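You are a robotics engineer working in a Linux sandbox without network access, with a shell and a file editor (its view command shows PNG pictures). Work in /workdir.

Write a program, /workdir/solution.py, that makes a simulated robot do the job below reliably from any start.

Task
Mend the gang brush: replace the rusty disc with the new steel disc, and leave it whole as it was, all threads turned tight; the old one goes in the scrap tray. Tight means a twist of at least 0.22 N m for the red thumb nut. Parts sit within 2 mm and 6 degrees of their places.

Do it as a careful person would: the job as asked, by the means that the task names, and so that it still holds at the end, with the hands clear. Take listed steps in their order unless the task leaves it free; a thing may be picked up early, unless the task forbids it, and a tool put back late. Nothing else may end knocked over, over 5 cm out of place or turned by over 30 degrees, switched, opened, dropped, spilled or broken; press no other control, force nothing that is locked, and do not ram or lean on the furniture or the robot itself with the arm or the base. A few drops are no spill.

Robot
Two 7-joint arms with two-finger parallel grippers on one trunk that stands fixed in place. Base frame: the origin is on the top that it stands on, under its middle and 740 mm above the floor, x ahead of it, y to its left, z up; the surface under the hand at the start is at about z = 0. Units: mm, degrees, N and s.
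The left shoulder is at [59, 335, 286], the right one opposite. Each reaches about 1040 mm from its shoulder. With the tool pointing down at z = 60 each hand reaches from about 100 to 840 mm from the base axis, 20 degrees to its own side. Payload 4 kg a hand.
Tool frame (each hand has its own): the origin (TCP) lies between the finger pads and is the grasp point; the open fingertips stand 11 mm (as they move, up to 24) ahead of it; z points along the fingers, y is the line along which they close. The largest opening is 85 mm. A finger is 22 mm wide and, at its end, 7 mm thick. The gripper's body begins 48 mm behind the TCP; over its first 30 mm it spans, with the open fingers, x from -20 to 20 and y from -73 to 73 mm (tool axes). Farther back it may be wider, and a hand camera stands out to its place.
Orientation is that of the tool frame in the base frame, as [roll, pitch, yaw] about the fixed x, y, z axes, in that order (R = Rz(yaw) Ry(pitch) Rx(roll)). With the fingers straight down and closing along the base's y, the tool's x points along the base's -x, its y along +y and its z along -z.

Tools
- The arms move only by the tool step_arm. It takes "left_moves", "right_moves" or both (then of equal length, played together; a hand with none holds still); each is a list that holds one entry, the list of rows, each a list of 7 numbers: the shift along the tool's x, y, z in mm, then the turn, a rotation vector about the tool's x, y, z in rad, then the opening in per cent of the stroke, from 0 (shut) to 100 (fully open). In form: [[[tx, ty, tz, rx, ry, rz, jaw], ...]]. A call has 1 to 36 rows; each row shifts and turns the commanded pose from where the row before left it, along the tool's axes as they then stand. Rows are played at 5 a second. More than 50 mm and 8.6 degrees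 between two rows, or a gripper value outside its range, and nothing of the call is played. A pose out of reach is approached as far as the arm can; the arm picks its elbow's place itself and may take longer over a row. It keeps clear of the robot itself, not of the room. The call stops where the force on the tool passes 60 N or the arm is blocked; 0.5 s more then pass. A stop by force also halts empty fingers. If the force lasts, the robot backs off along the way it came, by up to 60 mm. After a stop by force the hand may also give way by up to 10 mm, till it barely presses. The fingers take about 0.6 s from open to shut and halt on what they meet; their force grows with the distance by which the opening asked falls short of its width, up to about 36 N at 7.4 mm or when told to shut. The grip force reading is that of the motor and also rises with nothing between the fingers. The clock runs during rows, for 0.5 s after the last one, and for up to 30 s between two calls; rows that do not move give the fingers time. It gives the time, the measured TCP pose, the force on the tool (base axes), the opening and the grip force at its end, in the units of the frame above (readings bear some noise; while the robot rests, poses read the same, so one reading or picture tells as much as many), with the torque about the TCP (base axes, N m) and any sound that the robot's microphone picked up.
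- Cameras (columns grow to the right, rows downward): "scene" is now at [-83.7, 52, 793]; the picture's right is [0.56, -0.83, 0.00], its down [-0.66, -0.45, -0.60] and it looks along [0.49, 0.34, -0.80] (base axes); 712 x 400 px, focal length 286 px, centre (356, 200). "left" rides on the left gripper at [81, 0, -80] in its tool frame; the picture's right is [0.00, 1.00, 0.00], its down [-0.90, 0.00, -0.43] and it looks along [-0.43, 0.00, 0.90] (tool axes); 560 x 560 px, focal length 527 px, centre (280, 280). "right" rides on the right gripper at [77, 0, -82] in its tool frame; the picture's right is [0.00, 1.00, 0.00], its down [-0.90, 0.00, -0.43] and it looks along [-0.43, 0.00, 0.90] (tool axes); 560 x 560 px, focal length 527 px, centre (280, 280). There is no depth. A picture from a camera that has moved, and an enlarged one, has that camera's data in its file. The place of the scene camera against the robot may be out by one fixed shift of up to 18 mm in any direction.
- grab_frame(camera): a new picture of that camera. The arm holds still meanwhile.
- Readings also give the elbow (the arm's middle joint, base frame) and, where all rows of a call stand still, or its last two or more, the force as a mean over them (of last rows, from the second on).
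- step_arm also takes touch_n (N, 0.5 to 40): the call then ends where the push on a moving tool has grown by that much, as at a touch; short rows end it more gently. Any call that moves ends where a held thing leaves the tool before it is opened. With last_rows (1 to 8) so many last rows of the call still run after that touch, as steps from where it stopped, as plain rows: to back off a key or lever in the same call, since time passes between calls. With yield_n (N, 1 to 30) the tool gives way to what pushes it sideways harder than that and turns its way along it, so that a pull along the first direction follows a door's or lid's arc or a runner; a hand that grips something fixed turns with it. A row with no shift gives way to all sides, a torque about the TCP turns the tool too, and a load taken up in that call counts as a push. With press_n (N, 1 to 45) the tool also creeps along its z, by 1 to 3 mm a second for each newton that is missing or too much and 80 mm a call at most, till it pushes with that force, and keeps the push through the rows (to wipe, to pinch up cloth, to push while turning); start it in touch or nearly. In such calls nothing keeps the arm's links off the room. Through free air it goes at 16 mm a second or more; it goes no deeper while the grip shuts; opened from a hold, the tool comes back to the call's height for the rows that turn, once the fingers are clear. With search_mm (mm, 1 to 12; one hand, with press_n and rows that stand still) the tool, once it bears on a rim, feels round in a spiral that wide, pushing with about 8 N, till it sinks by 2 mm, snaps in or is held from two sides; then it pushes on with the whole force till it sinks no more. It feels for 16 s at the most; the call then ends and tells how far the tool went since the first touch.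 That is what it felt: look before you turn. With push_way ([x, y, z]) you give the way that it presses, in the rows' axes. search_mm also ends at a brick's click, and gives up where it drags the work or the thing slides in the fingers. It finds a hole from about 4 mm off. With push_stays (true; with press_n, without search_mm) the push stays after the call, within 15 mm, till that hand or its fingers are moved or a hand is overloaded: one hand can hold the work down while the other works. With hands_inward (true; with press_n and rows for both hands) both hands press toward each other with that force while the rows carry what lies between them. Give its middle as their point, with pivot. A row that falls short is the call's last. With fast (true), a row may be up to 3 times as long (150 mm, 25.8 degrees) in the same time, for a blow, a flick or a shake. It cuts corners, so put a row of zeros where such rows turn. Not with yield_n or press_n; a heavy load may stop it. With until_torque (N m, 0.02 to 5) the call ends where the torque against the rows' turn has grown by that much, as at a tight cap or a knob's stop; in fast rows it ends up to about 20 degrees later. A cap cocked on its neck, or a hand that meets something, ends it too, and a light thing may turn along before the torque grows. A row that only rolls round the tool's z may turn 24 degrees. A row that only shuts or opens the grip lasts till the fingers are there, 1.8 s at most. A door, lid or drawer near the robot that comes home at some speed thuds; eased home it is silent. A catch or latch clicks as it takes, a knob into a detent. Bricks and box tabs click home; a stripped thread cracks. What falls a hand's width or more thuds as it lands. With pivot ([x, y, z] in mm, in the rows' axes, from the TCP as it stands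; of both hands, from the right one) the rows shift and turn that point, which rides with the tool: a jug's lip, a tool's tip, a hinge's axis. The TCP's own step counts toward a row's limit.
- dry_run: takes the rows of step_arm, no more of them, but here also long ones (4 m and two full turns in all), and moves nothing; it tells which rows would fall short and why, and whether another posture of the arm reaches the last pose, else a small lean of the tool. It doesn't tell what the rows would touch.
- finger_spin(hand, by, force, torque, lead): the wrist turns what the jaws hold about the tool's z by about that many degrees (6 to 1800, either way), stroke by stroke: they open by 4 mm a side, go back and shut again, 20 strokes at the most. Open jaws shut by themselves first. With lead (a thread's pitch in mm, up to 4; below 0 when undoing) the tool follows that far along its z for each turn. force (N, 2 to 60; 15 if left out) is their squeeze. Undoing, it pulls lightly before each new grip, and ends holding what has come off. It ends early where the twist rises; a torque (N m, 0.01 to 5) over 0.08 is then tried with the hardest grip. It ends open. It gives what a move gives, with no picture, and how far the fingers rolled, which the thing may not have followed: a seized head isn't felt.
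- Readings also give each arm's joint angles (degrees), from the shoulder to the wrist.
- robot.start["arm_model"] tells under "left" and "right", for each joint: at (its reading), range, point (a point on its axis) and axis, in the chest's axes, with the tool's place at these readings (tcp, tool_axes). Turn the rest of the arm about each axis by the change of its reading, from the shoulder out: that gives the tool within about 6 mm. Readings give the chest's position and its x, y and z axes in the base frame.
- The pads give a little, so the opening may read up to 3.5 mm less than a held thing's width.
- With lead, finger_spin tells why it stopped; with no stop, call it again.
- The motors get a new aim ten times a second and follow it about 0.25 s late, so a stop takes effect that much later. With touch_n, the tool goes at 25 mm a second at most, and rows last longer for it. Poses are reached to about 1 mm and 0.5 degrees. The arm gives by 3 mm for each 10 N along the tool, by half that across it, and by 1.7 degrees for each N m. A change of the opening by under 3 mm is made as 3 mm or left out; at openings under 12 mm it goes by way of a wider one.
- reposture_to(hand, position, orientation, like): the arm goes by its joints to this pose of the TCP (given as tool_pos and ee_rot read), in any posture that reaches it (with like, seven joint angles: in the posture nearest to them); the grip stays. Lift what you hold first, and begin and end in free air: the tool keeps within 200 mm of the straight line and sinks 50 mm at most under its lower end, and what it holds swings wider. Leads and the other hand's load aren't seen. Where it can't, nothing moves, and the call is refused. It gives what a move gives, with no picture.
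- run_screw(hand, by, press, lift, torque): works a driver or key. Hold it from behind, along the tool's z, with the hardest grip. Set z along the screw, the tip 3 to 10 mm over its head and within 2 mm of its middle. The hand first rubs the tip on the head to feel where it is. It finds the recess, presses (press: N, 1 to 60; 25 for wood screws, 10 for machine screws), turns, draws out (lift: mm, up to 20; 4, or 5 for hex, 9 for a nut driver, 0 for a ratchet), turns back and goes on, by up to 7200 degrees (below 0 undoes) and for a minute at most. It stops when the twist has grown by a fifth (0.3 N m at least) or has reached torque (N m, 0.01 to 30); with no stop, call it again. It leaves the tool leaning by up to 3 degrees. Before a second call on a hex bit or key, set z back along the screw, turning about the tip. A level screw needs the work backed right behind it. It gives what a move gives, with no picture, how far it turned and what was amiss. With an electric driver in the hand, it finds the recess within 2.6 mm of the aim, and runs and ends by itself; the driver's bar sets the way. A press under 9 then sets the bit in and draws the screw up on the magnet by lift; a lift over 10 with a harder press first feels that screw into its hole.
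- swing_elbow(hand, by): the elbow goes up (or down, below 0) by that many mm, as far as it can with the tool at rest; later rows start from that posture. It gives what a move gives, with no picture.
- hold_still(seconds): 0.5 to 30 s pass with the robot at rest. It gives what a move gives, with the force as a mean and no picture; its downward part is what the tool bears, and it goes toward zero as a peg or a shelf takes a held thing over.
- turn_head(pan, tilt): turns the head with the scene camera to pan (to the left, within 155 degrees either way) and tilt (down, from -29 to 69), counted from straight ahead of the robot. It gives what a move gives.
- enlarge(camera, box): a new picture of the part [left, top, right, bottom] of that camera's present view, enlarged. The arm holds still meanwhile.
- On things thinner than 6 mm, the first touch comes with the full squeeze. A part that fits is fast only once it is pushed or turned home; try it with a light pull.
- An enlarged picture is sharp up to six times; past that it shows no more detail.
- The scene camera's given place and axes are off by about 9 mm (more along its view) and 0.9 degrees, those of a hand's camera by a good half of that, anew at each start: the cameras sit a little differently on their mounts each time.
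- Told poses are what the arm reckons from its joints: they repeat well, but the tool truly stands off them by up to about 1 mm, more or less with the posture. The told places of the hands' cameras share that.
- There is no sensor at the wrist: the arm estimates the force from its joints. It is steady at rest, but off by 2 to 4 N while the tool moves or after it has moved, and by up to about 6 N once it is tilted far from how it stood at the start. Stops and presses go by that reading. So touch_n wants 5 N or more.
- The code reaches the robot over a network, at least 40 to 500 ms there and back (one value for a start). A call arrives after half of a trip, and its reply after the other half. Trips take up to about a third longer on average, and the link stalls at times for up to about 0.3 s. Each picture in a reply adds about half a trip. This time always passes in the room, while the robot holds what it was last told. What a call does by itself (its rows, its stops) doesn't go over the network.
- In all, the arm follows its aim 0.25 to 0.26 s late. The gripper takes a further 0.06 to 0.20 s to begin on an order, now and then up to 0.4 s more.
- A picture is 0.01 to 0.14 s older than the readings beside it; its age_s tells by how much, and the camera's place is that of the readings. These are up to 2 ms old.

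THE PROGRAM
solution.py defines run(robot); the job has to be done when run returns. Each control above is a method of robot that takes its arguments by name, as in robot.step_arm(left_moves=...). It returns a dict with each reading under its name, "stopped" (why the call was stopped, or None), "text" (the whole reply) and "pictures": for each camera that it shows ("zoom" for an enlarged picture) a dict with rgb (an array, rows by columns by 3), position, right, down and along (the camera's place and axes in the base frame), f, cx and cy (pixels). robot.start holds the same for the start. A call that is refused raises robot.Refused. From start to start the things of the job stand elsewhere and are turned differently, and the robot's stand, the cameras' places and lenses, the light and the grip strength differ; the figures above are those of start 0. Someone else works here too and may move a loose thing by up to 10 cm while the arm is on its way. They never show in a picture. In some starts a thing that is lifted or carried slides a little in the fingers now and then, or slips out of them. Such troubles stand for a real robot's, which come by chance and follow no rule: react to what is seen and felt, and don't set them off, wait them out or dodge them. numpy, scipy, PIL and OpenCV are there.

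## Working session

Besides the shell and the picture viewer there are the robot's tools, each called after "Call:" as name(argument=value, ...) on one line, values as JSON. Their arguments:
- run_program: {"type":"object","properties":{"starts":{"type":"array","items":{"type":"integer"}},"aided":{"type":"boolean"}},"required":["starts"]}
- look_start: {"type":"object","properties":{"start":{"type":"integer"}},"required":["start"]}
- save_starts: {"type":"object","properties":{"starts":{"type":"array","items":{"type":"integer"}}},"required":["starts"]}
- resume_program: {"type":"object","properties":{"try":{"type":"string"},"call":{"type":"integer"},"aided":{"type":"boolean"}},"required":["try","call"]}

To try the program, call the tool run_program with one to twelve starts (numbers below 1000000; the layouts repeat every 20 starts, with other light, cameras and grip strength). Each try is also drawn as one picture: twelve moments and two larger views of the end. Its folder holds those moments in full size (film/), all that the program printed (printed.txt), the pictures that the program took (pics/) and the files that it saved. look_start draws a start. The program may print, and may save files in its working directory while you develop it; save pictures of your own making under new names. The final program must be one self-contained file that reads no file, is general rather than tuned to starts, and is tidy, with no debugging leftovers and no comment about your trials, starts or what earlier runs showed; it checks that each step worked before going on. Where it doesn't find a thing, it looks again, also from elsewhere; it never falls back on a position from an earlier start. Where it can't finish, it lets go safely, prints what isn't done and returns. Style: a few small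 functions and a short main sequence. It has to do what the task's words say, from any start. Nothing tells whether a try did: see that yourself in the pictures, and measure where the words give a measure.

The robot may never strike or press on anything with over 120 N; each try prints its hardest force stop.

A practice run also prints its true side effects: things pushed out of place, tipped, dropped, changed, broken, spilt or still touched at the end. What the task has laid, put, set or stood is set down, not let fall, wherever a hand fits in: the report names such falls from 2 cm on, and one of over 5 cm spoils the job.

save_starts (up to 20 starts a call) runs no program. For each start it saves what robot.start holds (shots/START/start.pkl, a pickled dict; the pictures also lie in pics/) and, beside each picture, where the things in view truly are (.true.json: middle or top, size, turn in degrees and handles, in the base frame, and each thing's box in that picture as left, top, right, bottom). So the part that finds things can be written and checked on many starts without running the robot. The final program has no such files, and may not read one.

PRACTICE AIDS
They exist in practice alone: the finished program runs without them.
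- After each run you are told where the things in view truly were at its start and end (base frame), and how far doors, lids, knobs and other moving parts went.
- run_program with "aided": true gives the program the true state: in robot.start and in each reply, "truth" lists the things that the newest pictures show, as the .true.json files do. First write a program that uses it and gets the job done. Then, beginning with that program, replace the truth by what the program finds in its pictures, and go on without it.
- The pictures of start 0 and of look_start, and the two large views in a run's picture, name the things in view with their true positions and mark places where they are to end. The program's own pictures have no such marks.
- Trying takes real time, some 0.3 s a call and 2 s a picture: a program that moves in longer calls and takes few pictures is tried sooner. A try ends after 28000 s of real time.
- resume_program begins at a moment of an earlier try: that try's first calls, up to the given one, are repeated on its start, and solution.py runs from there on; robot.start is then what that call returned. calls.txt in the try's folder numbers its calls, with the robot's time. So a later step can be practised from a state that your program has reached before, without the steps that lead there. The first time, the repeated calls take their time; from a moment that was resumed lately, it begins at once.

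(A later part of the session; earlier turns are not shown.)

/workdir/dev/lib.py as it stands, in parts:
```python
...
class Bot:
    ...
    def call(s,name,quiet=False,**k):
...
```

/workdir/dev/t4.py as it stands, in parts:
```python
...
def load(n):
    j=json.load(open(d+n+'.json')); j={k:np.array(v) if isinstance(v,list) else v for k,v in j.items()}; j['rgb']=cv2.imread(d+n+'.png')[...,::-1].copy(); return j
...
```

```bash
cd /workdir; cat dev/cal.py; cat dev/t4.py; cat dev/st1.py | head -c 1500; cat dev/mont.py; cat tab.py
```

```text
from lib import *
import cv2, pickle, json, glob
from scipy.optimize import minimize
from scipy.ndimage import map_coordinates
def to_pixels(cam, pts):
    d=(pts-cam['at'])@cam['axes']
    return cam['mid']+cam['f']*d[...,:2]/d[...,2:]
def mount_of(pic,p,R):
    return dict(at=R.T@(pic['position']-p), axes=R.T@np.column_stack([pic['right'],pic['down'],pic['along']]), f=pic['f'], mid=np.array([pic['cx'],pic['cy']])-.5)
INSET=1.6
def outline(w):
    pts,out=[],[]
    z=tip(w)
    for s in(-1,1):
        for t in np.linspace(0,1,12):
            pts+=[(11-INSET,s*(w/2+2+3.5*t),z-INSET),(6-12*t,s*w/2,z),(-11,s*w/2,z-6-12*t)]
            out+=[(.7,0,.7),(0,-s,0),(0,-s,0)]
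    return np.array(pts),np.array(out,float)
def calibrate(pic,p,R,w):
    cam=mount_of(pic,p,R); pts,out=outline(w)
    g=cv2.GaussianBlur(np.log(pic['rgb'].astype('f4').max(2)+10),(0,0),1)
    def look(px): return map_coordinates(g,[px[...,1],px[...,0]],order=1,mode='nearest')
    def contrast(c,gap):
        return np.tanh(1.5*(look(to_pixels(c,pts+gap*out))-look(to_pixels(c,pts-gap*out)))).mean(-1)
    grid=np.mgrid[-18:18.1:1.5,-12:12.1:1,-18:18.1:1.5].reshape(3,-1).T
    sc=contrast({**cam,'at':cam['at']+grid[:,None]},1.2)
    x=np.r_[grid[sc.argmax()],0,0,0]
    def moved(x): return {**cam,'at':cam['at']+x[:3],'axes':Rot.from_rotvec(x[3:]/100).as_matrix()@cam['axes']}
    for gap in(.7,.3):
        r=minimize(lambda x:-contrast(moved(x),gap)+.002*(x[3:]@x[3:]),x,method='Nelder-Mead',options=dict(initial_simplex=x+np.vstack([np.zeros(6),gap*np.eye(6)]),xatol=.02,fatol=1e-4)); x=r.x
    return moved(x),x,contrast(moved(x),1.2)
if __name__=='__main__':
    X=[];rows=[]
    for s in range(20):
        st=pickle.load(open(f'../shots/{s}/start.pkl','rb'))
        for h in('left','right'):
            p=np.array(st[h+'_tool_pos']);R=Rot.from_euler('xyz',st[h+'_ee_rot'],degrees=True).as_matrix()
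            t=time.time();cam,x,sc=calibrate(st['pictures'][h],p,R,st[h+'_opening']); X.append(x)
            if s<5 or sc<.6: print(s,h,x,cam['at'],round(sc,2),round(time.time()-t,2))
            im=st['pictures'][h]['rgb'].copy()
            for q in to_pixels(cam,outline(85.1)[0]): cv2.circle(im,tuple(np.round(q).astype(int)),1,(0,255,0),-1)
            rows.append(np.hstack([im[330:,:120],im[330:,440:]]))
    print(np.mean(X,0),np.std(X,0))
    cv2.imwrite('/tmp/m.png',np.vstack([np.hstack(rows[i:i+6]) for i in range(0,24,6)])[...,::-1])
from cal import *
d='../runs/007_start1/pics/'
def load(n):
    j=json.load(open(d+n+'.json')); j={k:np.array(v) if isinstance(v,list) else v for k,v in j.items()}; j['rgb']=cv2.imread(d+n+'.png')[...,::-1].copy(); return j
st=pickle.load(open('../shots/1/start.pkl','rb'))
p0=np.array(st['right_tool_pos']);R0=Rot.from_euler('xyz',st['right_ee_rot'],degrees=True).as_matrix()
told=mount_of(st['pictures']['right'],p0,R0)
def toolpose(pic):
    R=np.column_stack([pic['right'],pic['down'],pic['along']])@told['axes'].T
    return pic['position']-R@told['at'],R
print(calibrate(st['pictures']['right'],p0,R0,85.2)[1:])
pic=load('197_right'); print(calibrate(pic,*toolpose(pic),85.2)[1:])
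pic=load('195_right'); cam,x,sc=calibrate(pic,*toolpose(pic),85.2); print(x,sc)
def world(pic):
    p,R=toolpose(pic); return {**cam,'at':p+R@cam['at'],'axes':R@cam['axes']}
def ortho(pic,c,span,res):
    a=np.arange(-span,span+1e-6,res); P=np.stack([*np.meshgrid(a+c[0],a+c[1]),np.full((len(a),)*2,c[2])],-1)
    px=to_pixels(world(pic),P).astype('f4'); return cv2.remap(pic['rgb'],px[...,0],px[...,1],cv2.INTER_LINEAR),P
def rings(im,radii):
    g=cv2.GaussianBlur(np.log(im.astype('f4')+15),(0,0),1.2); gx=cv2.Sobel(g,-1,1,0)/8; gy=cv2.Sobel(g,-1,0,1)/8
    a=(gx*gx-gy*gy).sum(2); b=(2*gx*gy).sum(2); n=(gx*gx+gy*gy).sum(2)+.06**2
    m=int(max(radii))+4; y,x=np.mgrid[-m:m+1,-m:m+1]; r=np.hypot(x,y); t=2*np.arctan2(y,x)
    k=sum(np.exp(-.5*(r-q)**2/1.)/np.exp(-.5*(r-q)**2/1.).sum() for q in radii)/len(radii)
    return cv2.filter2D(a/n,-1,k*np.cos(t))+cv2.filter2D(b/n,-1,k*np.sin(t))
for n,c,rad in [('195',(183.85,282.84,127),[4]),('180',(183.85,282.84,127),[4]),('182',(183.85,282.84,127),[4]),('166',(183.85,282.84,127),[4]),('151',(183.85,282.84,127),[4]),('134',(183.85,282.84,127),[4]),('197',(183.85,282.84,127),[4]),
   ('149',(183.85,282.84,88),[15]),('151',(183.85,282.84,88),[15]),('159',(70,191,12),[15]),('161',(70,191,12),[15]),('174',(70,191,12),[15]),('174',(138,165,12),[15]),('174',(90,120,12),[12]),('176',(90,120,12),[12]),('112',(270,279,20),[17,5]),('138',(270,279,20),[17,5]),('143',(270,279,20),[17,5]),('189',(290,460,16),[6.5])]:
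    pic=load(n+'_right'); im,P=ortho(pic,c,36,.2); s=rings(im,np.array(rad)/.2); s[np.hypot(*(P[...,:2]-c[:2]).transpose(2,0,1))>6]=-1
    i=np.unravel_index(s.argmax(),s.shape); e=P[i]
    rr=np.arange(2,30,.25); prof=np.array([rings(im,[r/.2])[i] for r in rr]); pk=[(float(rr[k]),round(float(prof[k]),2)) for k in range(1,len(rr)-1) if prof[k]>max(prof[k-1],prof[k+1],.15)]
    print(n,c,(e-c)[:2],round(s.max(),2),pk,'camz',world(pic)['at'][2].round())
START={'arm_model': {'left': {'at': [29.26, 14.64, 67.23, 86.22, -13.39, 88.1, -142.27], 'range': [[-175.0, 175.0], [-126.0, 126.0], [-175.0, 175.0], [2.0, 145.0], [-175.0, 175.0], [-117.0, 117.0], [-175.0, 175.0]], 'point': [[60.0, 330.0, -128.3], [62.6, 334.7, 0.0], [112.1, 314.3, 203.6], [162.2, 283.4, 405.7], [330.7, 406.0, 397.1], [414.5, 470.7, 393.5], [414.4, 470.7, 226.1]], 'axis': [[0.0, 0.0, -1.0], [0.4887, 0.8725, 0.0], [0.2204, -0.1235, 0.9676], [-0.5892, 0.7736, 0.233], [0.7901, 0.612, -0.0338], [-0.6123, 0.7906, 0.0016], [-0.0015, 0.0008, -1.0]], 'slides': [False, False, False, False, False, False, False], 'tcp': [414.1, 470.8, 84.0], 'tool_axes': [[-1.0, -0.0005, 0.0015], [-0.0005, 1.0, 0.0008], [-0.0015, 0.0008, -1.0]]}, 'right': {'at': [52.18, 26.87, 1.67, 74.98, -0.78, 78.17, 129.48], 'range': [[-175.0, 175.0], [-126.0, 126.0], [-175.0, 175.0], [2.0, 145.0], [-175.0, 175.0], [-117.0, 117.0], [-175.0, 175.0]], 'point': [[60.0, -330.0, -128.3], [64.2, -333.3, 0.0], [127.6, -262.1, 187.7], [181.0, -182.9, 375.3], [305.7, -21.4, 332.4], [371.5, 58.7, 310.7], [371.3, 58.8, 143.2]], 'axis': [[0.0, 0.0, 1.0], [-0.7899, 0.6132, 0.0], [-0.2772, -0.357, -0.892], [-0.7736, 0.6335, -0.0132], [-0.6222, -0.7555, 0.2052], [-0.7719, 0.6357, 0.0001], [0.0002, 0.0001, 1.0]], 'slides': [False, False, False, False, False, False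, False], 'tcp': [371.3, 58.8, 1.2], 'tool_axes': [[-1.0, -0.0002, 0.0002], [-0.0002, 1.0, -0.0001], [-0.0002, -0.0001, -1.0]]}}, 'chest position': [-0.1import sys,cv2,glob,numpy as np
# mont.py out cols size files...
out,cols,size=sys.argv[1],int(sys.argv[2]),int(sys.argv[3]); ims=[]
for f in sys.argv[4:]:
    im=cv2.imread(f); s=size/max(im.shape[:2]); im=cv2.resize(im,None,fx=s,fy=s,interpolation=cv2.INTER_AREA)
    t=np.zeros((size,size,3),np.uint8); t[:im.shape[0],:im.shape[1]]=im[:size,:size]
    cv2.putText(t,f.split('/')[-1][:-4],(3,14),0,0.45,(0,255,255),1); ims.append(t)
while len(ims)%cols: ims.append(np.zeros_like(ims[0]))
cv2.imwrite(out,np.vstack([np.hstack(ims[i:i+cols]) for i in range(0,len(ims),cols)]))
import json,pickle,glob
for s in range(20):
    st=pickle.load(open(f'shots/{s}/start.pkl','rb'))
    print('---',s,st['left_tool_pos'],st['right_tool_pos'],st['head pan, tilt'],st['chest position'],st['left_joint angles'])
    seen={}
    for c in ['scene','left','right']:
        for t in json.load(open(f'shots/{s}/pics/000_{c}.true.json'))['things']:
            if 'mailer' in t['name']: continue
            seen[(t['name'],tuple(t.get('centre',t.get('top'))))]=t
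    for k,t in seen.items(): print('   ',k,t.get('size'),t.get('yaw'))
```

```bash
cd /workdir; python tab.py | cut -c1-150 | head -80; cat dev/e7.py; ls shots/0 shots/0/pics; cat shots/0/pics/000_scene.true.json | head -c 2500
```

```text
--- 0 [453.4, 582.4, 329.0] [368.7, 72.4, 393.0] [34.3, 53.2] [0.1, -0.2, 285.8] [-10.8, 23.3, 34.5, 76.3, -13.0, 84.3, -135.6]
    ('steel disc', (185.0, 386.0, 6.0)) [55.0, 54.0, 12.0] -80.0
    ('brass disc', (255.0, 354.0, 82.0)) [55.0, 54.0, 12.0] -135.0
    ('steel disc', (255.0, 354.0, 106.0)) [55.0, 54.0, 12.0] -135.0
    ('red thumb nut', (255.0, 354.0, 122.0)) [34.0, 34.0, 20.0] -135.0
    ('rusty disc', (255.0, 354.0, 58.0)) [55.0, 54.0, 12.0] -135.0
    ('scrap', (361.0, 530.0, 4.0)) [124.0, 104.0] -135.0
    ('scrap tray', (361.0, 530.0, 15.0)) [130.0, 110.0, 30.0] -135.0
    ('leaflet', (366.0, 200.0, 133.0)) [420.0, 193.0, 265.0] -126.0
    ('seal carton', (544.0, 714.0, 10.0)) [72.0, 48.0, 19.0] -51.0
    ('brass impeller', (629.0, 629.0, 9.0)) [52.0, 52.0, 18.0] -135.0
--- 1 [414.1, 470.8, 369.7] [371.3, 58.7, 287.0] [40.2, 66.9] [-0.1, -0.2, 285.7] [29.3, 14.6, 67.2, 86.2, -13.4, 88.1, -142.3]
    ('steel disc', (138.0, 165.0, 6.0)) [55.0, 54.0, 12.0] 139.0
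    ('brass disc', (184.0, 283.0, 82.0)) [55.0, 54.0, 12.0] -135.0
    ('steel disc', (184.0, 283.0, 106.0)) [55.0, 54.0, 12.0] -135.0
    ('red thumb nut', (184.0, 283.0, 122.0)) [34.0, 34.0, 20.0] -135.0
    ('rusty disc', (184.0, 283.0, 58.0)) [55.0, 54.0, 12.0] -135.0
    ('scrap', (290.0, 460.0, 4.0)) [124.0, 104.0] -135.0
    ('leaflet', (389.0, 60.0, 133.0)) [420.0, 193.0, 265.0] -119.0
    ('scrap tray', (290.0, 460.0, 15.0)) [130.0, 110.0, 30.0] -135.0
    ('brass impeller', (559.0, 559.0, 9.0)) [52.0, 52.0, 18.0] -135.0
    ('seal carton', (474.0, 643.0, 10.0)) [72.0, 48.0, 19.0] -51.0
--- 2 [430.0, 456.2, 314.4] [374.6, 30.4, 368.4] [41.9, 56.8] [0.1, 0.1, 285.7] [20.9, 14.7, 51.7, 93.2, -11.8, 77.8, -147.5]
    ('steel disc', (187.0, 400.0, 6.0)) [55.0, 54.0, 12.0] 102.0
    ('brass disc', (325.0, 424.0, 82.0)) [55.0, 54.0, 12.0] -135.0
    ('steel disc', (325.0, 424.0, 106.0)) [55.0, 54.0, 12.0] -135.0
    ('red thumb nut', (325.0, 424.0, 122.0)) [34.0, 34.0, 20.0] -135.0
    ('rusty disc', (325.0, 424.0, 58.0)) [55.0, 54.0, 12.0] -135.0
    ('scrap', (431.0, 601.0, 4.0)) [124.0, 104.0] -135.0
    ('leaflet', (587.0, 259.0, 133.0)) [420.0, 193.0, 265.0] -119.0
    ('scrap tray', (431.0, 601.0, 15.0)) [130.0, 110.0, 30.0] -135.0
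--- 3 [454.3, 572.8, 324.5] [375.8, 20.2, 316.1] [58.4, 49.6] [0.0, 0.1, 285.7] [-8.5, 23.0, 36.1, 77.9, -13.4, 83.4, -136.1]
    ('steel disc', (291.0, 542.0, 6.0)) [55.0, 54.0, 12.0] -66.0
    ('brass disc', (325.0, 424.0, 82.0)) [55.0, 54.0, 12.0] -135.0
    ('steel disc', (325.0, 424.0, 106.0)) [55.0, 54.0, 12.0] -135.0
    ('red thumb nut', (325.0, 424.0, 122.0)) [34.0, 34.0, 20.0] -135.0
    ('rusty disc', (325.0, 424.0, 58.0)) [55.0, 54.0, 12.0] -135.0
    ('scrap', (431.0, 601.0, 4.0)) [124.0, 104.0] -135.0
    ('leaflet', (447.0, 195.0, 133.0)) [420.0, 193.0, 265.0] -127.0
    ('scrap tray', (431.0, 601.0, 15.0)) [130.0, 110.0, 30.0] -135.0
    ('seal carton', (615.0, 785.0, 10.0)) [72.0, 48.0, 19.0] -51.0
    ('brass impeller', (700.0, 700.0, 9.0)) [52.0, 52.0, 18.0] -135.0
--- 4 [427.2, 537.4, 365.4] [373.5, 46.5, 315.2] [72.7, 63.7] [-0.0, 0.0, 285.7] [-6.1, 15.8, 32.7, 79.2, -8.4, 87.4, -142.0]
    ('steel disc', (147.0, 184.0, 6.0)) [55.0, 54.0, 12.0] 48.0
    ('brass disc', (184.0, 283.0, 82.0)) [55.0, 54.0, 12.0] -135.0
    ('steel disc', (184.0, 283.0, 106.0)) [55.0, 54.0, 12.0] -135.0
    ('red thumb nut', (184.0, 283.0, 122.0)) [34.0, 34.0, 20.0] -135.0
    ('rusty disc', (184.0, 283.0, 58.0)) [55.0, 54.0, 12.0] -135.0
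    ('scrap', (290.0, 460.0, 4.0)) [124.0, 104.0] -135.0
    ('leaflet', (448.0, 94.0, 133.0)) [420.0, 193.0, 265.0] -116.0
    ('seal carton', (474.0, 643.0, 10.0)) [72.0, 48.0, 19.0] -51.0
    ('brass impeller', (559.0, 559.0, 9.0)) [52.0, 52.0, 18.0] -135.0
    ('scrap tray', (290.0, 460.0, 15.0)) [130.0, 110.0, 30.0] -135.0
--- 5 [356.3, 548.6, 417.4] [371.9, 56.0, 310.8] [58.2, 62.1] [0.0, 0.1, 285.7] [-5.9, 7.7, 37.0, 79.2, -4.7, 94.6, -137.8]
    ('steel disc', (14.0, 186.0, 6.0)) [55.0, 54.0, 12.0] -57.0
    ('brass disc', (113.0, 212.0, 82.0)) [55.0, 54.0, 12.0] -135.0
    ('steel disc', (113.0, 212.0, 106.0)) [55.0, 54.0, 12.0] -135.0
    ('red thumb nut', (113.0, 212.0, 122.0)) [34.0, 34.0, 20.0] -135.0
    ('rusty disc', (113.0, 212.0, 58.0)) [55.0, 54.0, 12.0] -135.0
    ('scrap', (219.0, 389.0, 4.0)) [124.0, 104.0] -135.0
    ('leaflet', (337.0, -5.0, 133.0)) [420.0, 193.0, 265.0] -136.0
    ('seal carton', (403.0, 573.0, 10.0)) [72.0, 48.0, 19.0] -51.0
    ('brass impeller', (488.0, 488.0, 9.0)) [52.0, 52.0, 18.0] -135.0
--- 6 [386.9, 493.6, 315.7] [375.6, 22.2, 379.6] [56.5, 65.1] [0.1, 0.2, 285.6] [9.7, 9.3, 43.3, 97.0, -6.5, 76.3, -145.2]
    ('steel disc', (102.0, 227.0, 6.0)) [55.0, 54.0, 12.0] -14.0
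    ('brass disc', (184.0, 283.0, 82.0)) [55.0, 54.0, 12.0] -135.0
    ('steel disc', (184.0, 283.0, 106.0)) [55.0, 54.0, 12.0] -135.0
    ('red thumb nut', (184.0, 283.0, 122.0)) [34.0, 34.0, 20.0] -135.0
    ('rusty disc', (184.0, 283.0, 58.0)) [55.0, 54.0, 12.0] -135.0
    ('scrap', (290.0, 460.0, 4.0)) [124.0, 104.0] -135.0
    ('scrap tray', (290.0, 460.0, 15.0)) [130.0, 110.0, 30.0] -135.0
    ('leaflet', (385.0, 161.0, 133.0)) [420.0, 193.0, 265.0] -152.0
    ('seal carton', (474.0, 643.0, 10.0)) [72.0, 48.0, 19.0] -51.0
    ('brass impeller', (559.0, 559.0, 9.0)) [52.0, 52.0, 18.0] -135.0
--- 7 [454.0, 540.5, 361.9] [369.6, 69.0, 328.3] [20.1, 68.8] [-0.1, -0.0, 285.8] [-1.5, 20.5, 40.7, 75.2, -13.3, 89.0, -139.4]
    ('steel disc', (2.0, 248.0, 6.0)) [55.0, 54.0, 12.0] 79.0
    ('brass disc', (184.0, 283.0, 82.0)) [55.0, 54.0, 12.0] -135.0
    ('steel disc', (184.0, 283.0, 106.0)) [55.0, 54.0, 12.0] -135.0
    ('red thumb nut', (184.0, 283.0, 122.0)) [34.0, 34.0, 20.0] -135.0
    ('rusty disc', (184.0, 283.0, 58.0)) [55.0, 54.0, 12.0] -135.0
def run(robot):
    b=Bot(robot); h='right'
    kl=Kin(robot.start,'left'); k=Kin(robot.start,h)
    q=np.array([-135,10,0,80,0,90,-90.]); p,R,_,_=kl.fk(q); b.repo('left',p,R,q)
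    b.go(h,[((371,58,380),None)],quiet=True)
    c=np.array([183.5,282.6,0])
    def az(p): return np.degrees(np.arctan2(p[1]+330,p[0]-60))
    def pic(name='nut'):
        t=b.call('grab_frame',camera=h)
        print('   ',[(x['centre'],x['yaw'],x['tilt']) for x in t['truth'] if name in x['name']])
    def roll(deg,dz,jaw,**kw):
        n=int(np.ceil(abs(deg)/23.9))
        return b.call('step_arm',right_moves=[[[0,0,-dz/n,0,0,-np.radians(deg)/n,jaw]]*n],**kw)
    R=frame(-40,0); b.repo(h,c+[0,0,175],R,planar(k,c+[0,0,175],R,[78,50,0,55,0,75,-118]))
    b.go(h,[(c+[0,0,140],R)],jaw=54); b.showq=True
    for i in range(24):
        z0=b.call('step_arm',right_moves=[[[0,0,0,0,0,0,0]]],quiet=True)['right_tool_pos'][2]
        r=roll(120,.5+(4 if i>13 else 0),0,quiet=i%4!=0 and i<14)
        if i>13:
            print('   rise',r['right_tool_pos'][2]-z0)
            b.call('step_arm',right_moves=[[[0,0,4,0,0,0,0]]],quiet=True)
        b.call('step_arm',right_moves=[[[0,0,0,0,0,0,54]]],quiet=True)
        if r['right_tool_pos'][2]-z0>2.3: break
        roll(-120,0,54,quiet=True)
    print('strokes',i+1); pic(); b.showq=False
    b.aim[h]=b.pose(h); b.jaw[h]=54
    b.go(h,[(c+[0,0,190],None)]); pic()
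    p,R=grasp(c+[0,0,126],az(c),40,34); hi=np.r_[p[:2],185]
    b.repo(h,hi,R,planar(k,hi,R,[78,30,0,100,0,15,0])); b.go(h,[(p,R)],jaw=60); pic()
    b.grip(h,0); b.go(h,[(hi,R)],step=5,touch_n=8); pic()
    for off in [(1,0),(0,1),(0,-1.5),(-2,0),(0,0)]:
        s=p+[*off,0]
        b.go(h,[(s+[0,0,12],R)],quiet=True); print('off',off,np.array(b.last['right_tool_pos'])-s)
        b.go(h,[(s-[0,0,3],R)],step=3,touch_n=6); pic()
    b.grip(h,60); pic(); b.go(h,[(hi,R)])
    R=frame(80,0); b.repo(h,c+[0,0,185],R,planar(k,c+[0,0,185],R,[78,50,0,55,0,75,0]))
    b.go(h,[(c+[0,0,149],R)],jaw=54); pic()
shots/0:
pics
start.pkl

shots/0/pics:
000_left.json
000_left.png
000_left.true.json
000_right.json
000_right.png
000_right.true.json
000_scene.json
000_scene.png
000_scene.true.json
{"time_s": 0.0, "things": [{"name": "steel disc", "centre": [185.0, 386.0, 6.0], "size": [55.0, 54.0, 12.0], "yaw": -80.0, "tilt": 0, "foot_top_z": [0.0, 12.0], "box": [314, 241, 328, 259]}, {"name": "brass disc", "centre": [255.0, 354.0, 82.0], "size": [55.0, 54.0, 12.0], "yaw": -135.0, "tilt": 0, "foot_top_z": [76.0, 88.0], "box": [330, 225, 349, 235]}, {"name": "steel disc", "centre": [255.0, 354.0, 106.0], "size": [55.0, 54.0, 12.0], "yaw": -135.0, "tilt": 0, "foot_top_z": [100.0, 112.0], "box": [329, 214, 349, 230]}, {"name": "red thumb nut", "centre": [255.0, 354.0, 122.0], "size": [34.0, 34.0, 20.0], "yaw": -135.0, "tilt": 0, "foot_top_z": [112.0, 132.0], "box": [333, 212, 345, 225]}, {"name": "rusty disc", "centre": [255.0, 354.0, 58.0], "size": [55.0, 54.0, 12.0], "yaw": -135.0, "tilt": 0, "foot_top_z": [52.0, 64.0], "box": [330, 229, 350, 239]}, {"name": "scrap", "top": [361.0, 530.0, 4.0], "size": [124.0, 104.0], "yaw": -135.0}, {"name": "scrap tray", "centre": [361.0, 530.0, 15.0], "size":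 [130.0, 110.0, 30.0], "yaw": -135.0, "tilt": 0, "foot_top_z": [0.0, 30.0], "box": [301, 172, 336, 209]}, {"name": "leaflet", "centre": [366.0, 200.0, 133.0], "size": [420.0, 193.0, 265.0], "yaw": -126.0, "tilt": 0, "foot_top_z": [0.0, 265.0], "box": [351, 127, 484, 313]}, {"name": "seal carton", "centre": [544.0, 714.0, 10.0], "size": [72.0, 48.0, 19.0], "yaw": -51.0, "tilt": 0, "foot_top_z": [0.0, 19.0], "box": [311, 136, 321, 148]}, {"name": "brass impeller", "centre": [629.0, 629.0, 9.0], "size": [52.0, 52.0, 18.0], "yaw": -135.0, "tilt": 0, "foot_top_z": [0.0, 18.0], "box": [334, 133, 347, 144]}, {"name": "brown mailer right inner wall", "centre": [649.0, 773.0, 2.0], "handles": [[633.0, 757.0, 2.0]], "moves": "turns", "axis": [-0.71, 0.71, 0.0], "pivot": [671.0, 795.0, 2.0], "now": 0.0, "shut_open": [90.0, 0.0], "box": [309, 118, 329, 130]}, {"name": "brown mailer right wall top", "centre": [673.0, 798.0, 2.0], "moves": "turns", "axis": [-0.71, 0.71, 0.0], "pivot": [676.0, 800.0, 2.0], "now": 0.0, "shut_open": [90.0, 0.0]}]}
```

View /workdir/start0/pics/000_scene.png

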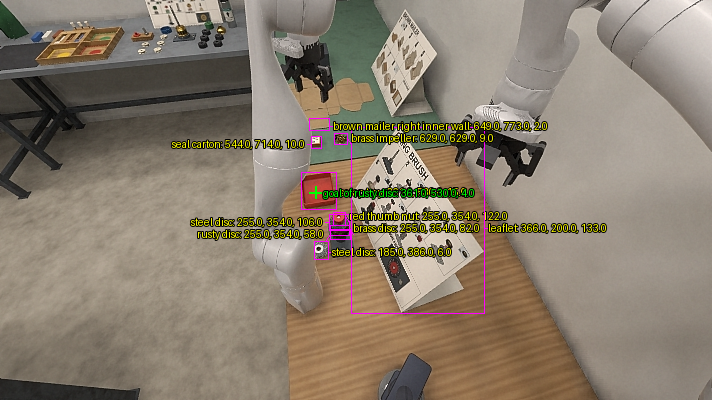

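```bash
cd /workdir; cat > dev/lay.py <<'E'
import json,pickle,numpy as np
L={}
for s in range(20):
    st=pickle.load(open(f'/workdir/shots/{s}/start.pkl','rb'))
    d={}
    for c in ['scene','left','right']:
        for t in json.load(open(f'/workdir/shots/{s}/pics/000_{c}.true.json'))['things']:
            n=t['name']
            if n=='steel disc' and t['centre'][2]<20: d['new']=t['centre'][:2]
            if n=='red thumb nut': d['brush']=t['centre'][:2]
            if n=='scrap tray': d['tray']=t['centre'][:2]
            if n=='leaflet': d['leaf']=t['centre'][:2]+[t['yaw']]
            if n=='rusty disc': d['rz']=t['centre'][2]
            if n=='brass disc': d['bz']=t['centre'][2]
    d['L']=st['left_tool_pos']; d['R']=st['right_tool_pos']; d['head']=st['head pan, tilt']; L[s]=d
if __name__=='__main__':
    for s,d in L.items(): print(s,d)
E
python dev/lay.py; python - <<'E'
import cv2,numpy as np
ims=[cv2.imread(f'/workdir/shots/{s}/pics/000_scene.png') for s in range(20)]
ims=[cv2.resize(i,None,fx=.7,fy=.7,interpolation=cv2.INTER_AREA) for i in ims]
for s,i in enumerate(ims): cv2.putText(i,str(s),(5,25),0,.8,(0,255,255),2)
cv2.imwrite('/tmp/m.png',np.vstack([np.hstack(ims[i:i+4]) for i in range(0,20,4)]))
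E
```

```text
0 {'new': [185.0, 386.0], 'bz': 82.0, 'brush': [255.0, 354.0], 'rz': 58.0, 'tray': [361.0, 530.0], 'leaf': [366.0, 200.0, -126.0], 'L': [453.4, 582.4, 329.0], 'R': [368.7, 72.4, 393.0], 'head': [34.3, 53.2]}
1 {'new': [138.0, 165.0], 'bz': 82.0, 'brush': [184.0, 283.0], 'rz': 58.0, 'leaf': [389.0, 60.0, -119.0], 'tray': [290.0, 460.0], 'L': [414.1, 470.8, 369.7], 'R': [371.3, 58.7, 287.0], 'head': [40.2, 66.9]}
2 {'new': [187.0, 400.0], 'bz': 82.0, 'brush': [325.0, 424.0], 'rz': 58.0, 'leaf': [587.0, 259.0, -119.0], 'tray': [431.0, 601.0], 'L': [430.0, 456.2, 314.4], 'R': [374.6, 30.4, 368.4], 'head': [41.9, 56.8]}
3 {'new': [291.0, 542.0], 'bz': 82.0, 'brush': [325.0, 424.0], 'rz': 58.0, 'leaf': [447.0, 195.0, -127.0], 'tray': [431.0, 601.0], 'L': [454.3, 572.8, 324.5], 'R': [375.8, 20.2, 316.1], 'head': [58.4, 49.6]}
4 {'new': [147.0, 184.0], 'bz': 82.0, 'brush': [184.0, 283.0], 'rz': 58.0, 'leaf': [448.0, 94.0, -116.0], 'tray': [290.0, 460.0], 'L': [427.2, 537.4, 365.4], 'R': [373.5, 46.5, 315.2], 'head': [72.7, 63.7]}
5 {'new': [14.0, 186.0], 'bz': 82.0, 'brush': [113.0, 212.0], 'rz': 58.0, 'leaf': [337.0, -5.0, -136.0], 'L': [356.3, 548.6, 417.4], 'R': [371.9, 56.0, 310.8], 'head': [58.2, 62.1]}
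6 {'new': [102.0, 227.0], 'bz': 82.0, 'brush': [184.0, 283.0], 'rz': 58.0, 'tray': [290.0, 460.0], 'leaf': [385.0, 161.0, -152.0], 'L': [386.9, 493.6, 315.7], 'R': [375.6, 22.2, 379.6], 'head': [56.5, 65.1]}
7 {'new': [2.0, 248.0], 'bz': 82.0, 'brush': [184.0, 283.0], 'rz': 58.0, 'leaf': [468.0, 114.0, -144.0], 'tray': [290.0, 460.0], 'L': [454.0, 540.5, 361.9], 'R': [369.6, 69.0, 328.3], 'head': [20.1, 68.8]}
8 {'new': [111.0, 64.0], 'bz': 82.0, 'brush': [184.0, 283.0], 'rz': 58.0, 'leaf': [462.0, 100.0, -119.0], 'tray': [290.0, 460.0], 'L': [382.3, 496.4, 364.8], 'R': [370.2, 69.0, 399.0], 'head': [63.1, 62.8]}
9 {'new': [91.0, 175.0], 'bz': 82.0, 'brush': [184.0, 283.0], 'rz': 58.0, 'leaf': [406.0, 181.0, -133.0], 'tray': [290.0, 460.0], 'L': [411.6, 460.5, 331.0], 'R': [376.1, 7.6, 353.1], 'head': [43.7, 60.8]}
10 {'bz': 82.0, 'brush': [255.0, 354.0], 'rz': 58.0, 'tray': [361.0, 530.0], 'leaf': [555.0, 210.0, -136.0], 'L': [502.3, 524.0, 313.7], 'R': [376.0, 8.0, 379.5], 'head': [72.4, 57.5]}
11 {'new': [117.0, 142.0], 'bz': 82.0, 'brush': [219.0, 318.0], 'rz': 58.0, 'leaf': [448.0, 150.0, -134.0], 'tray': [325.0, 495.0], 'L': [342.0, 485.3, 384.2], 'R': [375.9, 13.7, 320.9], 'head': [61.6, 68.8]}
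12 {'new': [206.0, 368.0], 'bz': 82.0, 'brush': [396.0, 495.0], 'rz': 58.0, 'leaf': [520.0, 228.0, -125.0], 'tray': [502.0, 672.0], 'L': [377.2, 500.9, 399.6], 'R': [372.4, 51.2, 307.0], 'head': [38.0, 54.5]}
13 {'new': [236.0, 475.0], 'bz': 82.0, 'brush': [255.0, 354.0], 'rz': 58.0, 'leaf': [467.0, 225.0, -134.0], 'tray': [361.0, 530.0], 'L': [428.4, 499.0, 360.7], 'R': [376.2, 9.8, 287.4], 'head': [70.5, 66.1]}
14 {'new': [95.0, 208.0], 'bz': 82.0, 'brush': [184.0, 283.0], 'rz': 58.0, 'leaf': [395.0, 196.0, -150.0], 'tray': [290.0, 460.0], 'L': [362.8, 540.7, 407.5], 'R': [375.9, 10.2, 287.4], 'head': [32.4, 61.2]}
15 {'new': [44.0, 140.0], 'bz': 82.0, 'brush': [148.0, 247.0], 'rz': 58.0, 'leaf': [340.0, 6.0, -136.0], 'tray': [255.0, 424.0], 'L': [419.4, 465.3, 390.6], 'R': [370.2, 67.0, 309.5], 'head': [57.9, 63.4]}
16 {'new': [82.0, 231.0], 'bz': 82.0, 'brush': [255.0, 354.0], 'rz': 58.0, 'leaf': [399.0, 97.0, -145.0], 'tray': [361.0, 530.0], 'L': [431.7, 454.2, 366.9], 'R': [373.3, 47.9, 287.2], 'head': [59.8, 66.9]}
17 {'bz': 82.0, 'brush': [255.0, 354.0], 'rz': 58.0, 'leaf': [471.0, 233.0, -153.0], 'tray': [361.0, 530.0], 'L': [375.9, 501.7, 314.5], 'R': [371.2, 61.0, 286.7], 'head': [63.8, 52.8]}
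18 {'new': [206.0, 378.0], 'bz': 82.0, 'brush': [325.0, 424.0], 'rz': 58.0, 'tray': [431.0, 601.0], 'leaf': [541.0, 342.0, -123.0], 'L': [370.2, 552.0, 346.8], 'R': [372.4, 56.1, 286.8], 'head': [40.4, 49.3]}
19 {'new': [98.0, 191.0], 'bz': 82.0, 'brush': [184.0, 283.0], 'rz': 58.0, 'leaf': [408.0, 195.0, -142.0], 'tray': [290.0, 460.0], 'L': [374.9, 502.4, 391.7], 'R': [369.9, 66.9, 410.5], 'head': [31.4, 63.8]}
```

View /tmp/m.png

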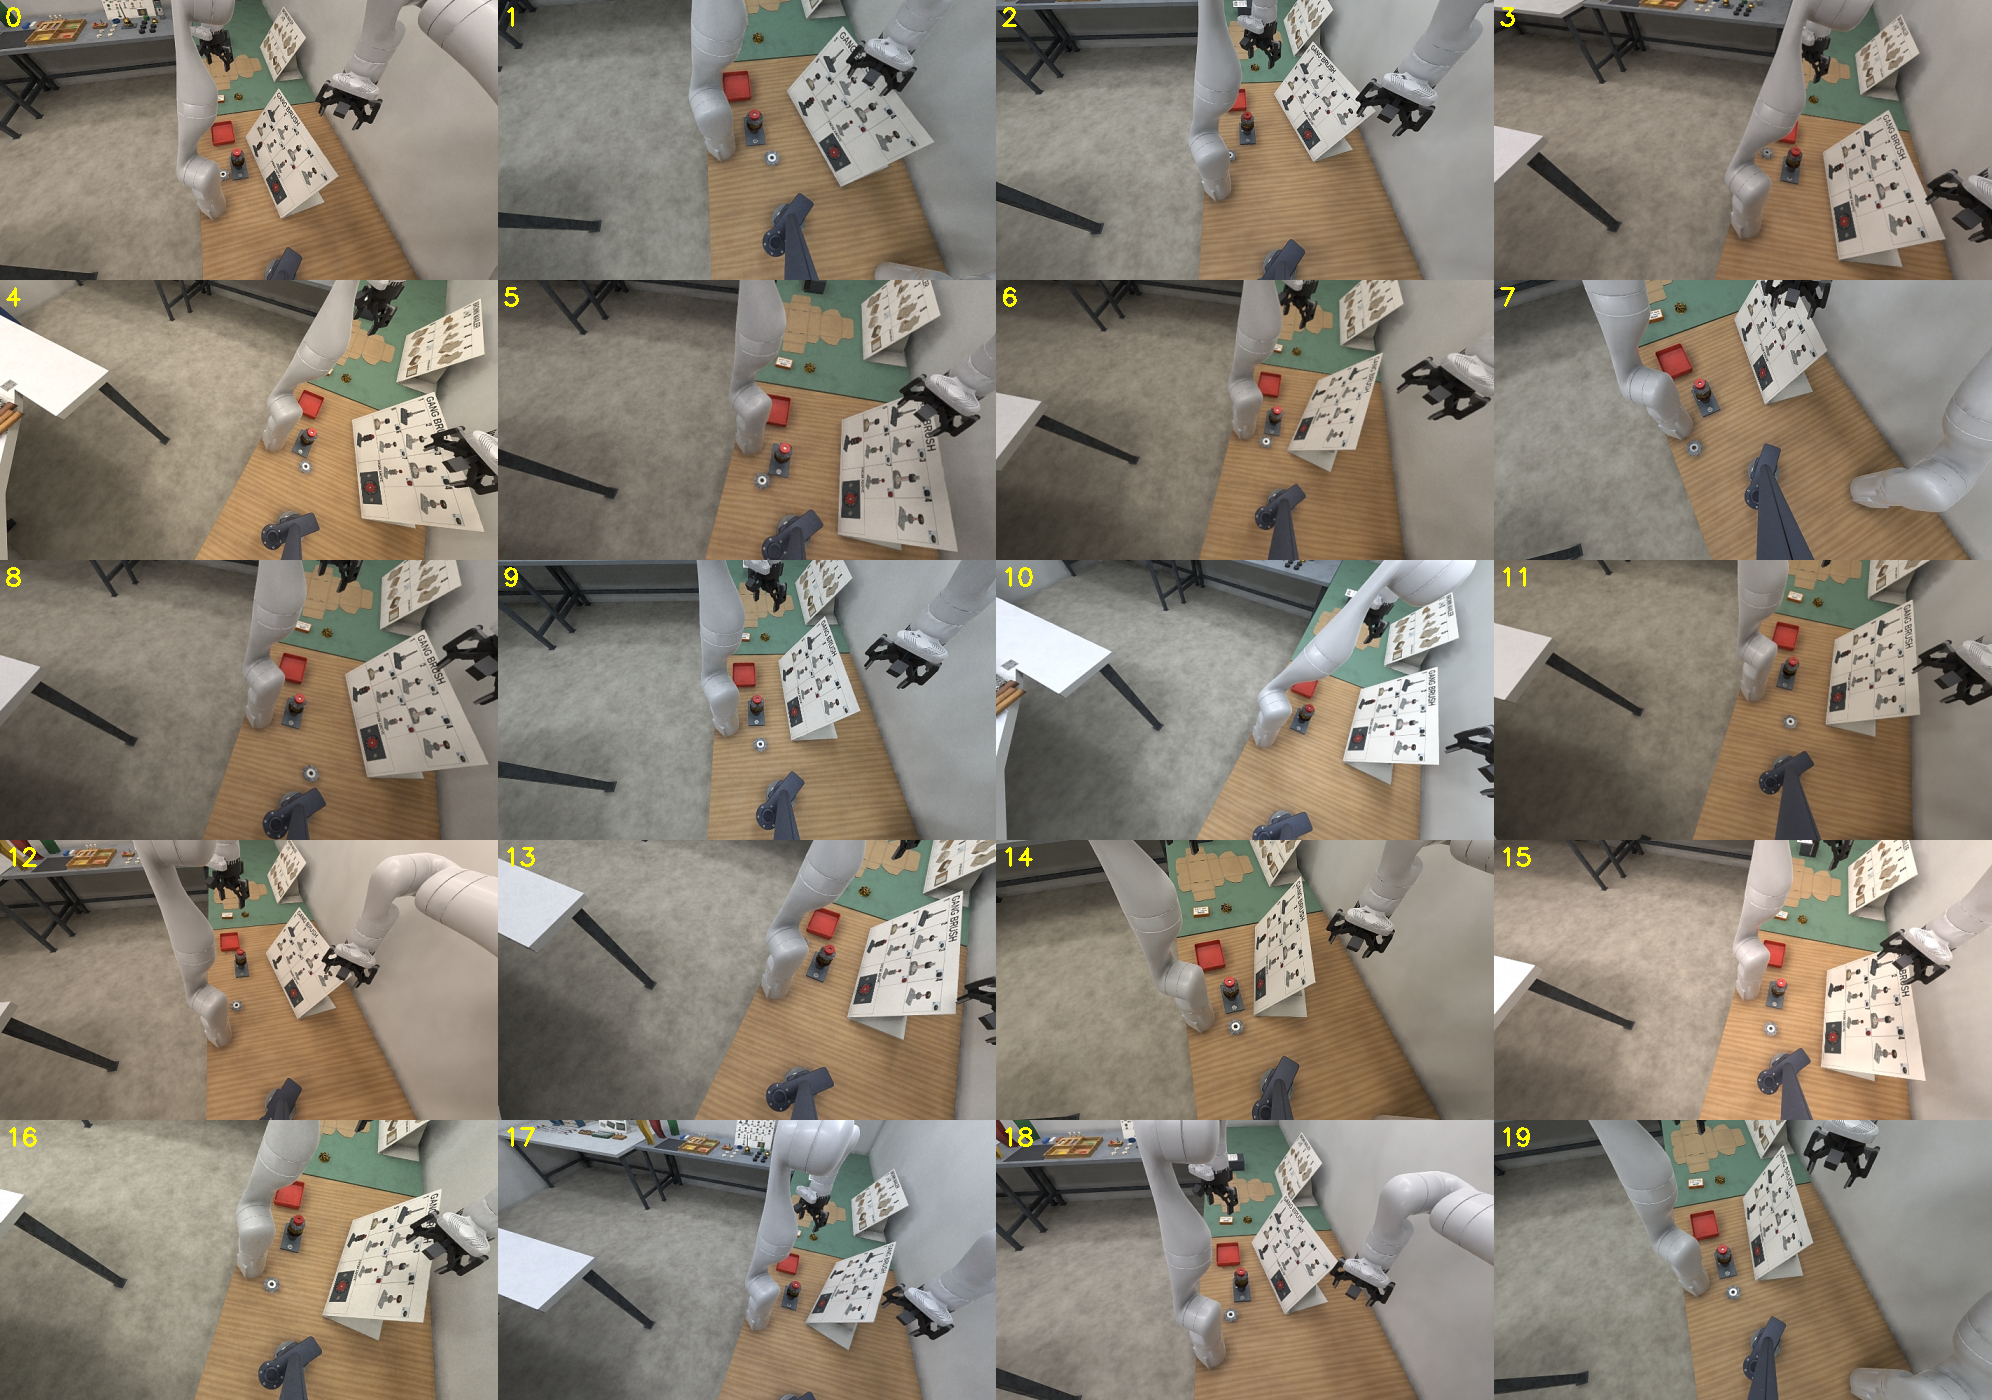

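```bash
cd /workdir; cut -c1-260 runs/010_start1/printed.txt | head -60; tail -8 runs/010_start1/calls.txt | cut -c1-200
```

```text
repost l 7.9  [-213.7, 604.7, 391.2] [180.0, 0.2, -135.0] F [1.3, -2.3, 1.7] T [0.43, 0.27, 0.04] o 85.2 0.0 7.4s
repost r 22.4  [183.8, 282.3, 175.3] [179.9, -0.1, -40.1] F [-0.3, 0.1, 1.6] T [0.19, -0.06, 0.27] o 85.2 0.1 10.0s
step_a r 23.8  [183.4, 282.6, 139.6] [179.9, -0.1, -40.1] F [-0.8, 0.3, 0.5] T [-0.03, -0.05, 0.17] o 45.9 0.1 1.1s
step_a r 27.3  [183.4, 282.6, 140.1] [179.9, -0.2, 80.1] F [-1.4, 0.8, 0.2] T [-0.08, -0.05, 0.09] o 33.5 31.7 q [58.9, 61.1, -55.0, 56.6, 46.8, 81.1, -22.6] 5.1s
step_a r 55.6  [183.6, 282.7, 143.1] [179.8, -0.1, 80.0] F [-2.7, 0.7, -0.8] T [-0.06, -0.31, 0.13] o 33.5 31.3 q [58.9, 61.2, -55.6, 56.3, 47.2, 81.7, -22.8] 4.1s
step_a r 83.2  [183.4, 282.4, 145.0] [179.8, -0.1, 80.2] F [-2.8, 0.0, 0.9] T [0.05, 0.02, 0.19] o 33.5 32.4 q [58.8, 61.3, -56.3, 56.1, 47.7, 82.2, -22.9] 2.3s
step_a r 111.0  [183.6, 282.3, 147.8] [179.9, -0.1, 80.0] F [-2.0, -1.0, 0.1] T [0.18, -0.11, 0.2] o 33.2 32.0 q [58.9, 60.9, -55.9, 55.9, 47.1, 82.3, -22.7] 3.3s
step_a r 124.6  [183.5, 282.2, 149.1] [179.8, 0.0, 80.1] F [-0.5, 1.9, -10.1] T [0.3, 0.13, 0.03] o 32.9 32.3 q [59.1, 60.8, -55.5, 55.7, 46.7, 82.4, -22.3] 3.0s
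   rise 0.5999999999999943
step_a r 132.6  [183.6, 282.7, 149.8] [179.9, 0.2, 80.5] F [-2.7, 1.9, -9.5] T [0.1, -0.23, 0.06] o 32.9 32.0 q [59.2, 61.0, -55.6, 55.1, 46.7, 82.9, -21.8] 3.3s
   rise 0.5
step_a r 139.9  [183.3, 282.5, 151.0] [179.8, -0.1, 80.0] F [-1.7, 1.6, -10.1] T [0.14, 0.07, 0.24] o 32.9 31.7 q [59.1, 60.6, -55.5, 55.6, 46.6, 82.5, -22.4] 3.5s
   rise 0.4000000000000057
step_a r 147.7  [183.5, 282.3, 152.0] [179.7, 0.1, 80.1] F [-0.6, 2.3, -9.8] T [-0.08, -0.13, 0.13] o 32.9 31.9 q [59.3, 60.5, -55.1, 55.3, 46.2, 82.7, -22.1] 3.3s
   rise 0.8000000000000114
step_a r 155.1  [184.5, 282.5, 156.8] [179.8, -0.1, 79.9] F [-1.1, 0.1, -0.5] T [-0.12, -0.08, 0.16] o 32.9 31.5 q [59.2, 60.2, -55.4, 55.1, 46.2, 83.1, -22.1] 2.5s
   rise 5.300000000000011
strokes 19
    [([184.0, 283.0, 131.0], -24.0, 0)]
step_a r 158.1  [183.3, 282.0, 189.2] [179.9, 0.0, 79.8] F [-1.2, 0.0, 0.4] T [-0.1, -0.2, 0.21] o 45.9 0.1 0.6s
    [([184.0, 283.0, 131.0], -24.0, 0)]
repost r 163.3  [182.0, 274.3, 184.5] [-179.9, -40.2, 78.4] F [-2.1, 0.7, -0.2] T [0.1, -0.09, -0.12] o 45.9 0.1 3.2s
step_a r 164.6  [182.2, 274.4, 153.3] [180.0, -40.2, 78.4] F [-1.5, -0.5, 0.1] T [0.29, -0.08, -0.1] o 51.1 0.1 0.7s
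    [([184.0, 283.0, 131.0], -45.0, 0)]
step_a r 166.5  [182.2, 274.4, 153.5] [180.0, -40.2, 78.4] F [-1.4, -0.6, 0.4] T [0.24, -0.08, -0.08] o 34.1 31.7 1.9s
step_a r 167.7 row 3 (right hand): the force on the tool changed [182.3, 274.4, 153.6] [180.0, -40.1, 78.4] F [-2.3, -0.3, 0.0] T [0.17, -0.21, -0.13] o 34.1 31.9 1.3s
    [([184.0, 283.0, 131.0], -45.0, 0)]
off (1, 0) [-0.57  0.09  0.64]
step_a r 170.6 row 5 (right hand): the force on the tool changed [182.3, 274.4, 153.6] [179.9, -40.1, 79.0] F [-1.4, -1.0, -0.2] T [0.2, -0.13, -0.13] o 34.1 32.0 1.7s
    [([184.0, 283.0, 131.0], -45.0, 0)]
off (0, 1) [ 0.53 -0.81  0.74]
step_a r 173.4 row 5 (right hand): the force on the tool changed [182.3, 274.6, 153.7] [-179.9, -39.5, 78.5] F [-1.9, -3.3, 0.2] T [0.09, -0.2, 0.13] o 34.1 31.6 1.5s
    [([184.0, 283.0, 131.0], -46.0, 0)]
off (0, -1.5) [0.43 1.49 0.74]
step_a r 176.0  [182.3, 274.3, 153.7] [-179.9, -40.2, 78.5] F [-2.4, -5.7, 0.3] T [-0.02, -0.02, 0.06] o 34.1 31.6 1.5s
    [([184.0, 283.0, 131.0], -46.0, 0)]
off (-2, 0) [2.33 0.09 0.84]
step_a r 178.6 row 5 (right hand): the force on the tool changed [182.2, 274.5, 153.9] [180.0, -39.8, 78.3] F [-0.8, -7.3, -0.4] T [0.06, -0.09, 0.05] o 34.1 32.0 1.6s
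    [([184.0, 283.0, 131.0], -46.0, 0)]
off (0, 0) [ 0.33 -0.01  0.94]
step_a r 181.3 row 5 (right hand): the force on the tool changed [182.2, 274.4, 153.9] [179.9, -40.1, 78.6] F [-2.0, -3.9, -0.9] T [0.17, 0.0, 0.11] o 34.1 31.9 1.4s
    [([184.0, 283.0, 131.0], -46.0, 0)]
step_a r 182.7  [182.0, 274.9, 154.2] [179.9, -40.2, 78.6] F [-2.3, -0.1, 1.3] T [0.12, -0.01, 0.08] o 50.8 0.2 0.9s
    [([184.0, 283.0, 131.0], -46.0, 0)]
step_a r 183.7  [181.1, 274.1, 184.7] [179.9, -40.1, 78.6] F [-0.6, 0.6, 0.2] T [0.01, 0.1, -0.04] o 50.8 0.0 0.5s
repost r 188.3  [183.2, 282.4, 184.6] [180.0, 0.2, 80.2] F [0.8, 1.1, -0.2] T [-0.19, 0.34, 0.12] o 50.8 0.0 2.1s
step_a r 189.6  [183.2, 282.0, 148.7] [180.0, 0.2, 80.2] F [-0.4, -0.2, 0.7] T [-0.08, 0.02, 0.12] o 45.6 0.0 0.6s
    [([184.0, 283.0, 131.0], -46.0, 0)]
107 181.3 s step_arm
108 181.4 s grab_frame
109 182.7 s step_arm
110 182.8 s grab_frame
111 183.7 s step_arm
112 188.3 s reposture_to
113 189.6 s step_arm
114 189.7 s grab_frame
```

```bash
cd /workdir; cat > dev/e8.py <<'E'
def run(robot):
    b=Bot(robot); h='right'; b.showq=True
    def pic(name='nut'):
        t=b.call('grab_frame',camera=h,quiet=True)
        print('   ',[(x['centre'],x['yaw'],x['tilt']) for x in t['truth'] if name in x['name']])
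    def roll(deg,dz,jaw):
        n=int(np.ceil(abs(deg)/23.9))
        return [[0,0,-dz/n,0,0,-np.radians(deg)/n,jaw]]*n
    def hold(j): return [[0,0,0,0,0,0,j]]
    def play(rows,**k): return b.call('step_arm',right_moves=[rows],**k)
    t=b.call('grab_frame',camera='scene'); 
    p=t['pictures']['scene']; d=np.array(b.last['right_tool_pos'])+[0,0,80]-p['position']; u=p['cx']+p['f']*(d@p['right'])/(d@p['along']); v=p['cy']+p['f']*(d@p['down'])/(d@p['along'])
    box=[int(u-80),int(v-60),int(u+80),int(v+50)]
    b.call('enlarge',camera='scene',box=box,quiet=True)
    play(roll(60,0,54)); b.call('enlarge',camera='scene',box=box,quiet=True)
    for i in range(26):
        r=play(hold(33)+roll(-119,-.5,33),until_torque=.12)
        if i%3==0 or r['stopped']: pic()
        if i==0: b.call('enlarge',camera='scene',box=box,quiet=True)
        if r['stopped']:
            b.call('hold_still',seconds=1)
            if i>14: break
        yaw=r['right_ee_rot'][2]
        play(hold(54)+roll(140-yaw,0,54),quiet=True)
    play(hold(54)); yaw=b.last['right_ee_rot'][2]; play(roll(80-yaw,0,54)); pic()
    b.call('finger_spin',hand=h,by=90,torque=.35,lead=1.5); pic()
E
cat dev/lib.py dev/e8.py > solution.py
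```

```text
(no output)
```

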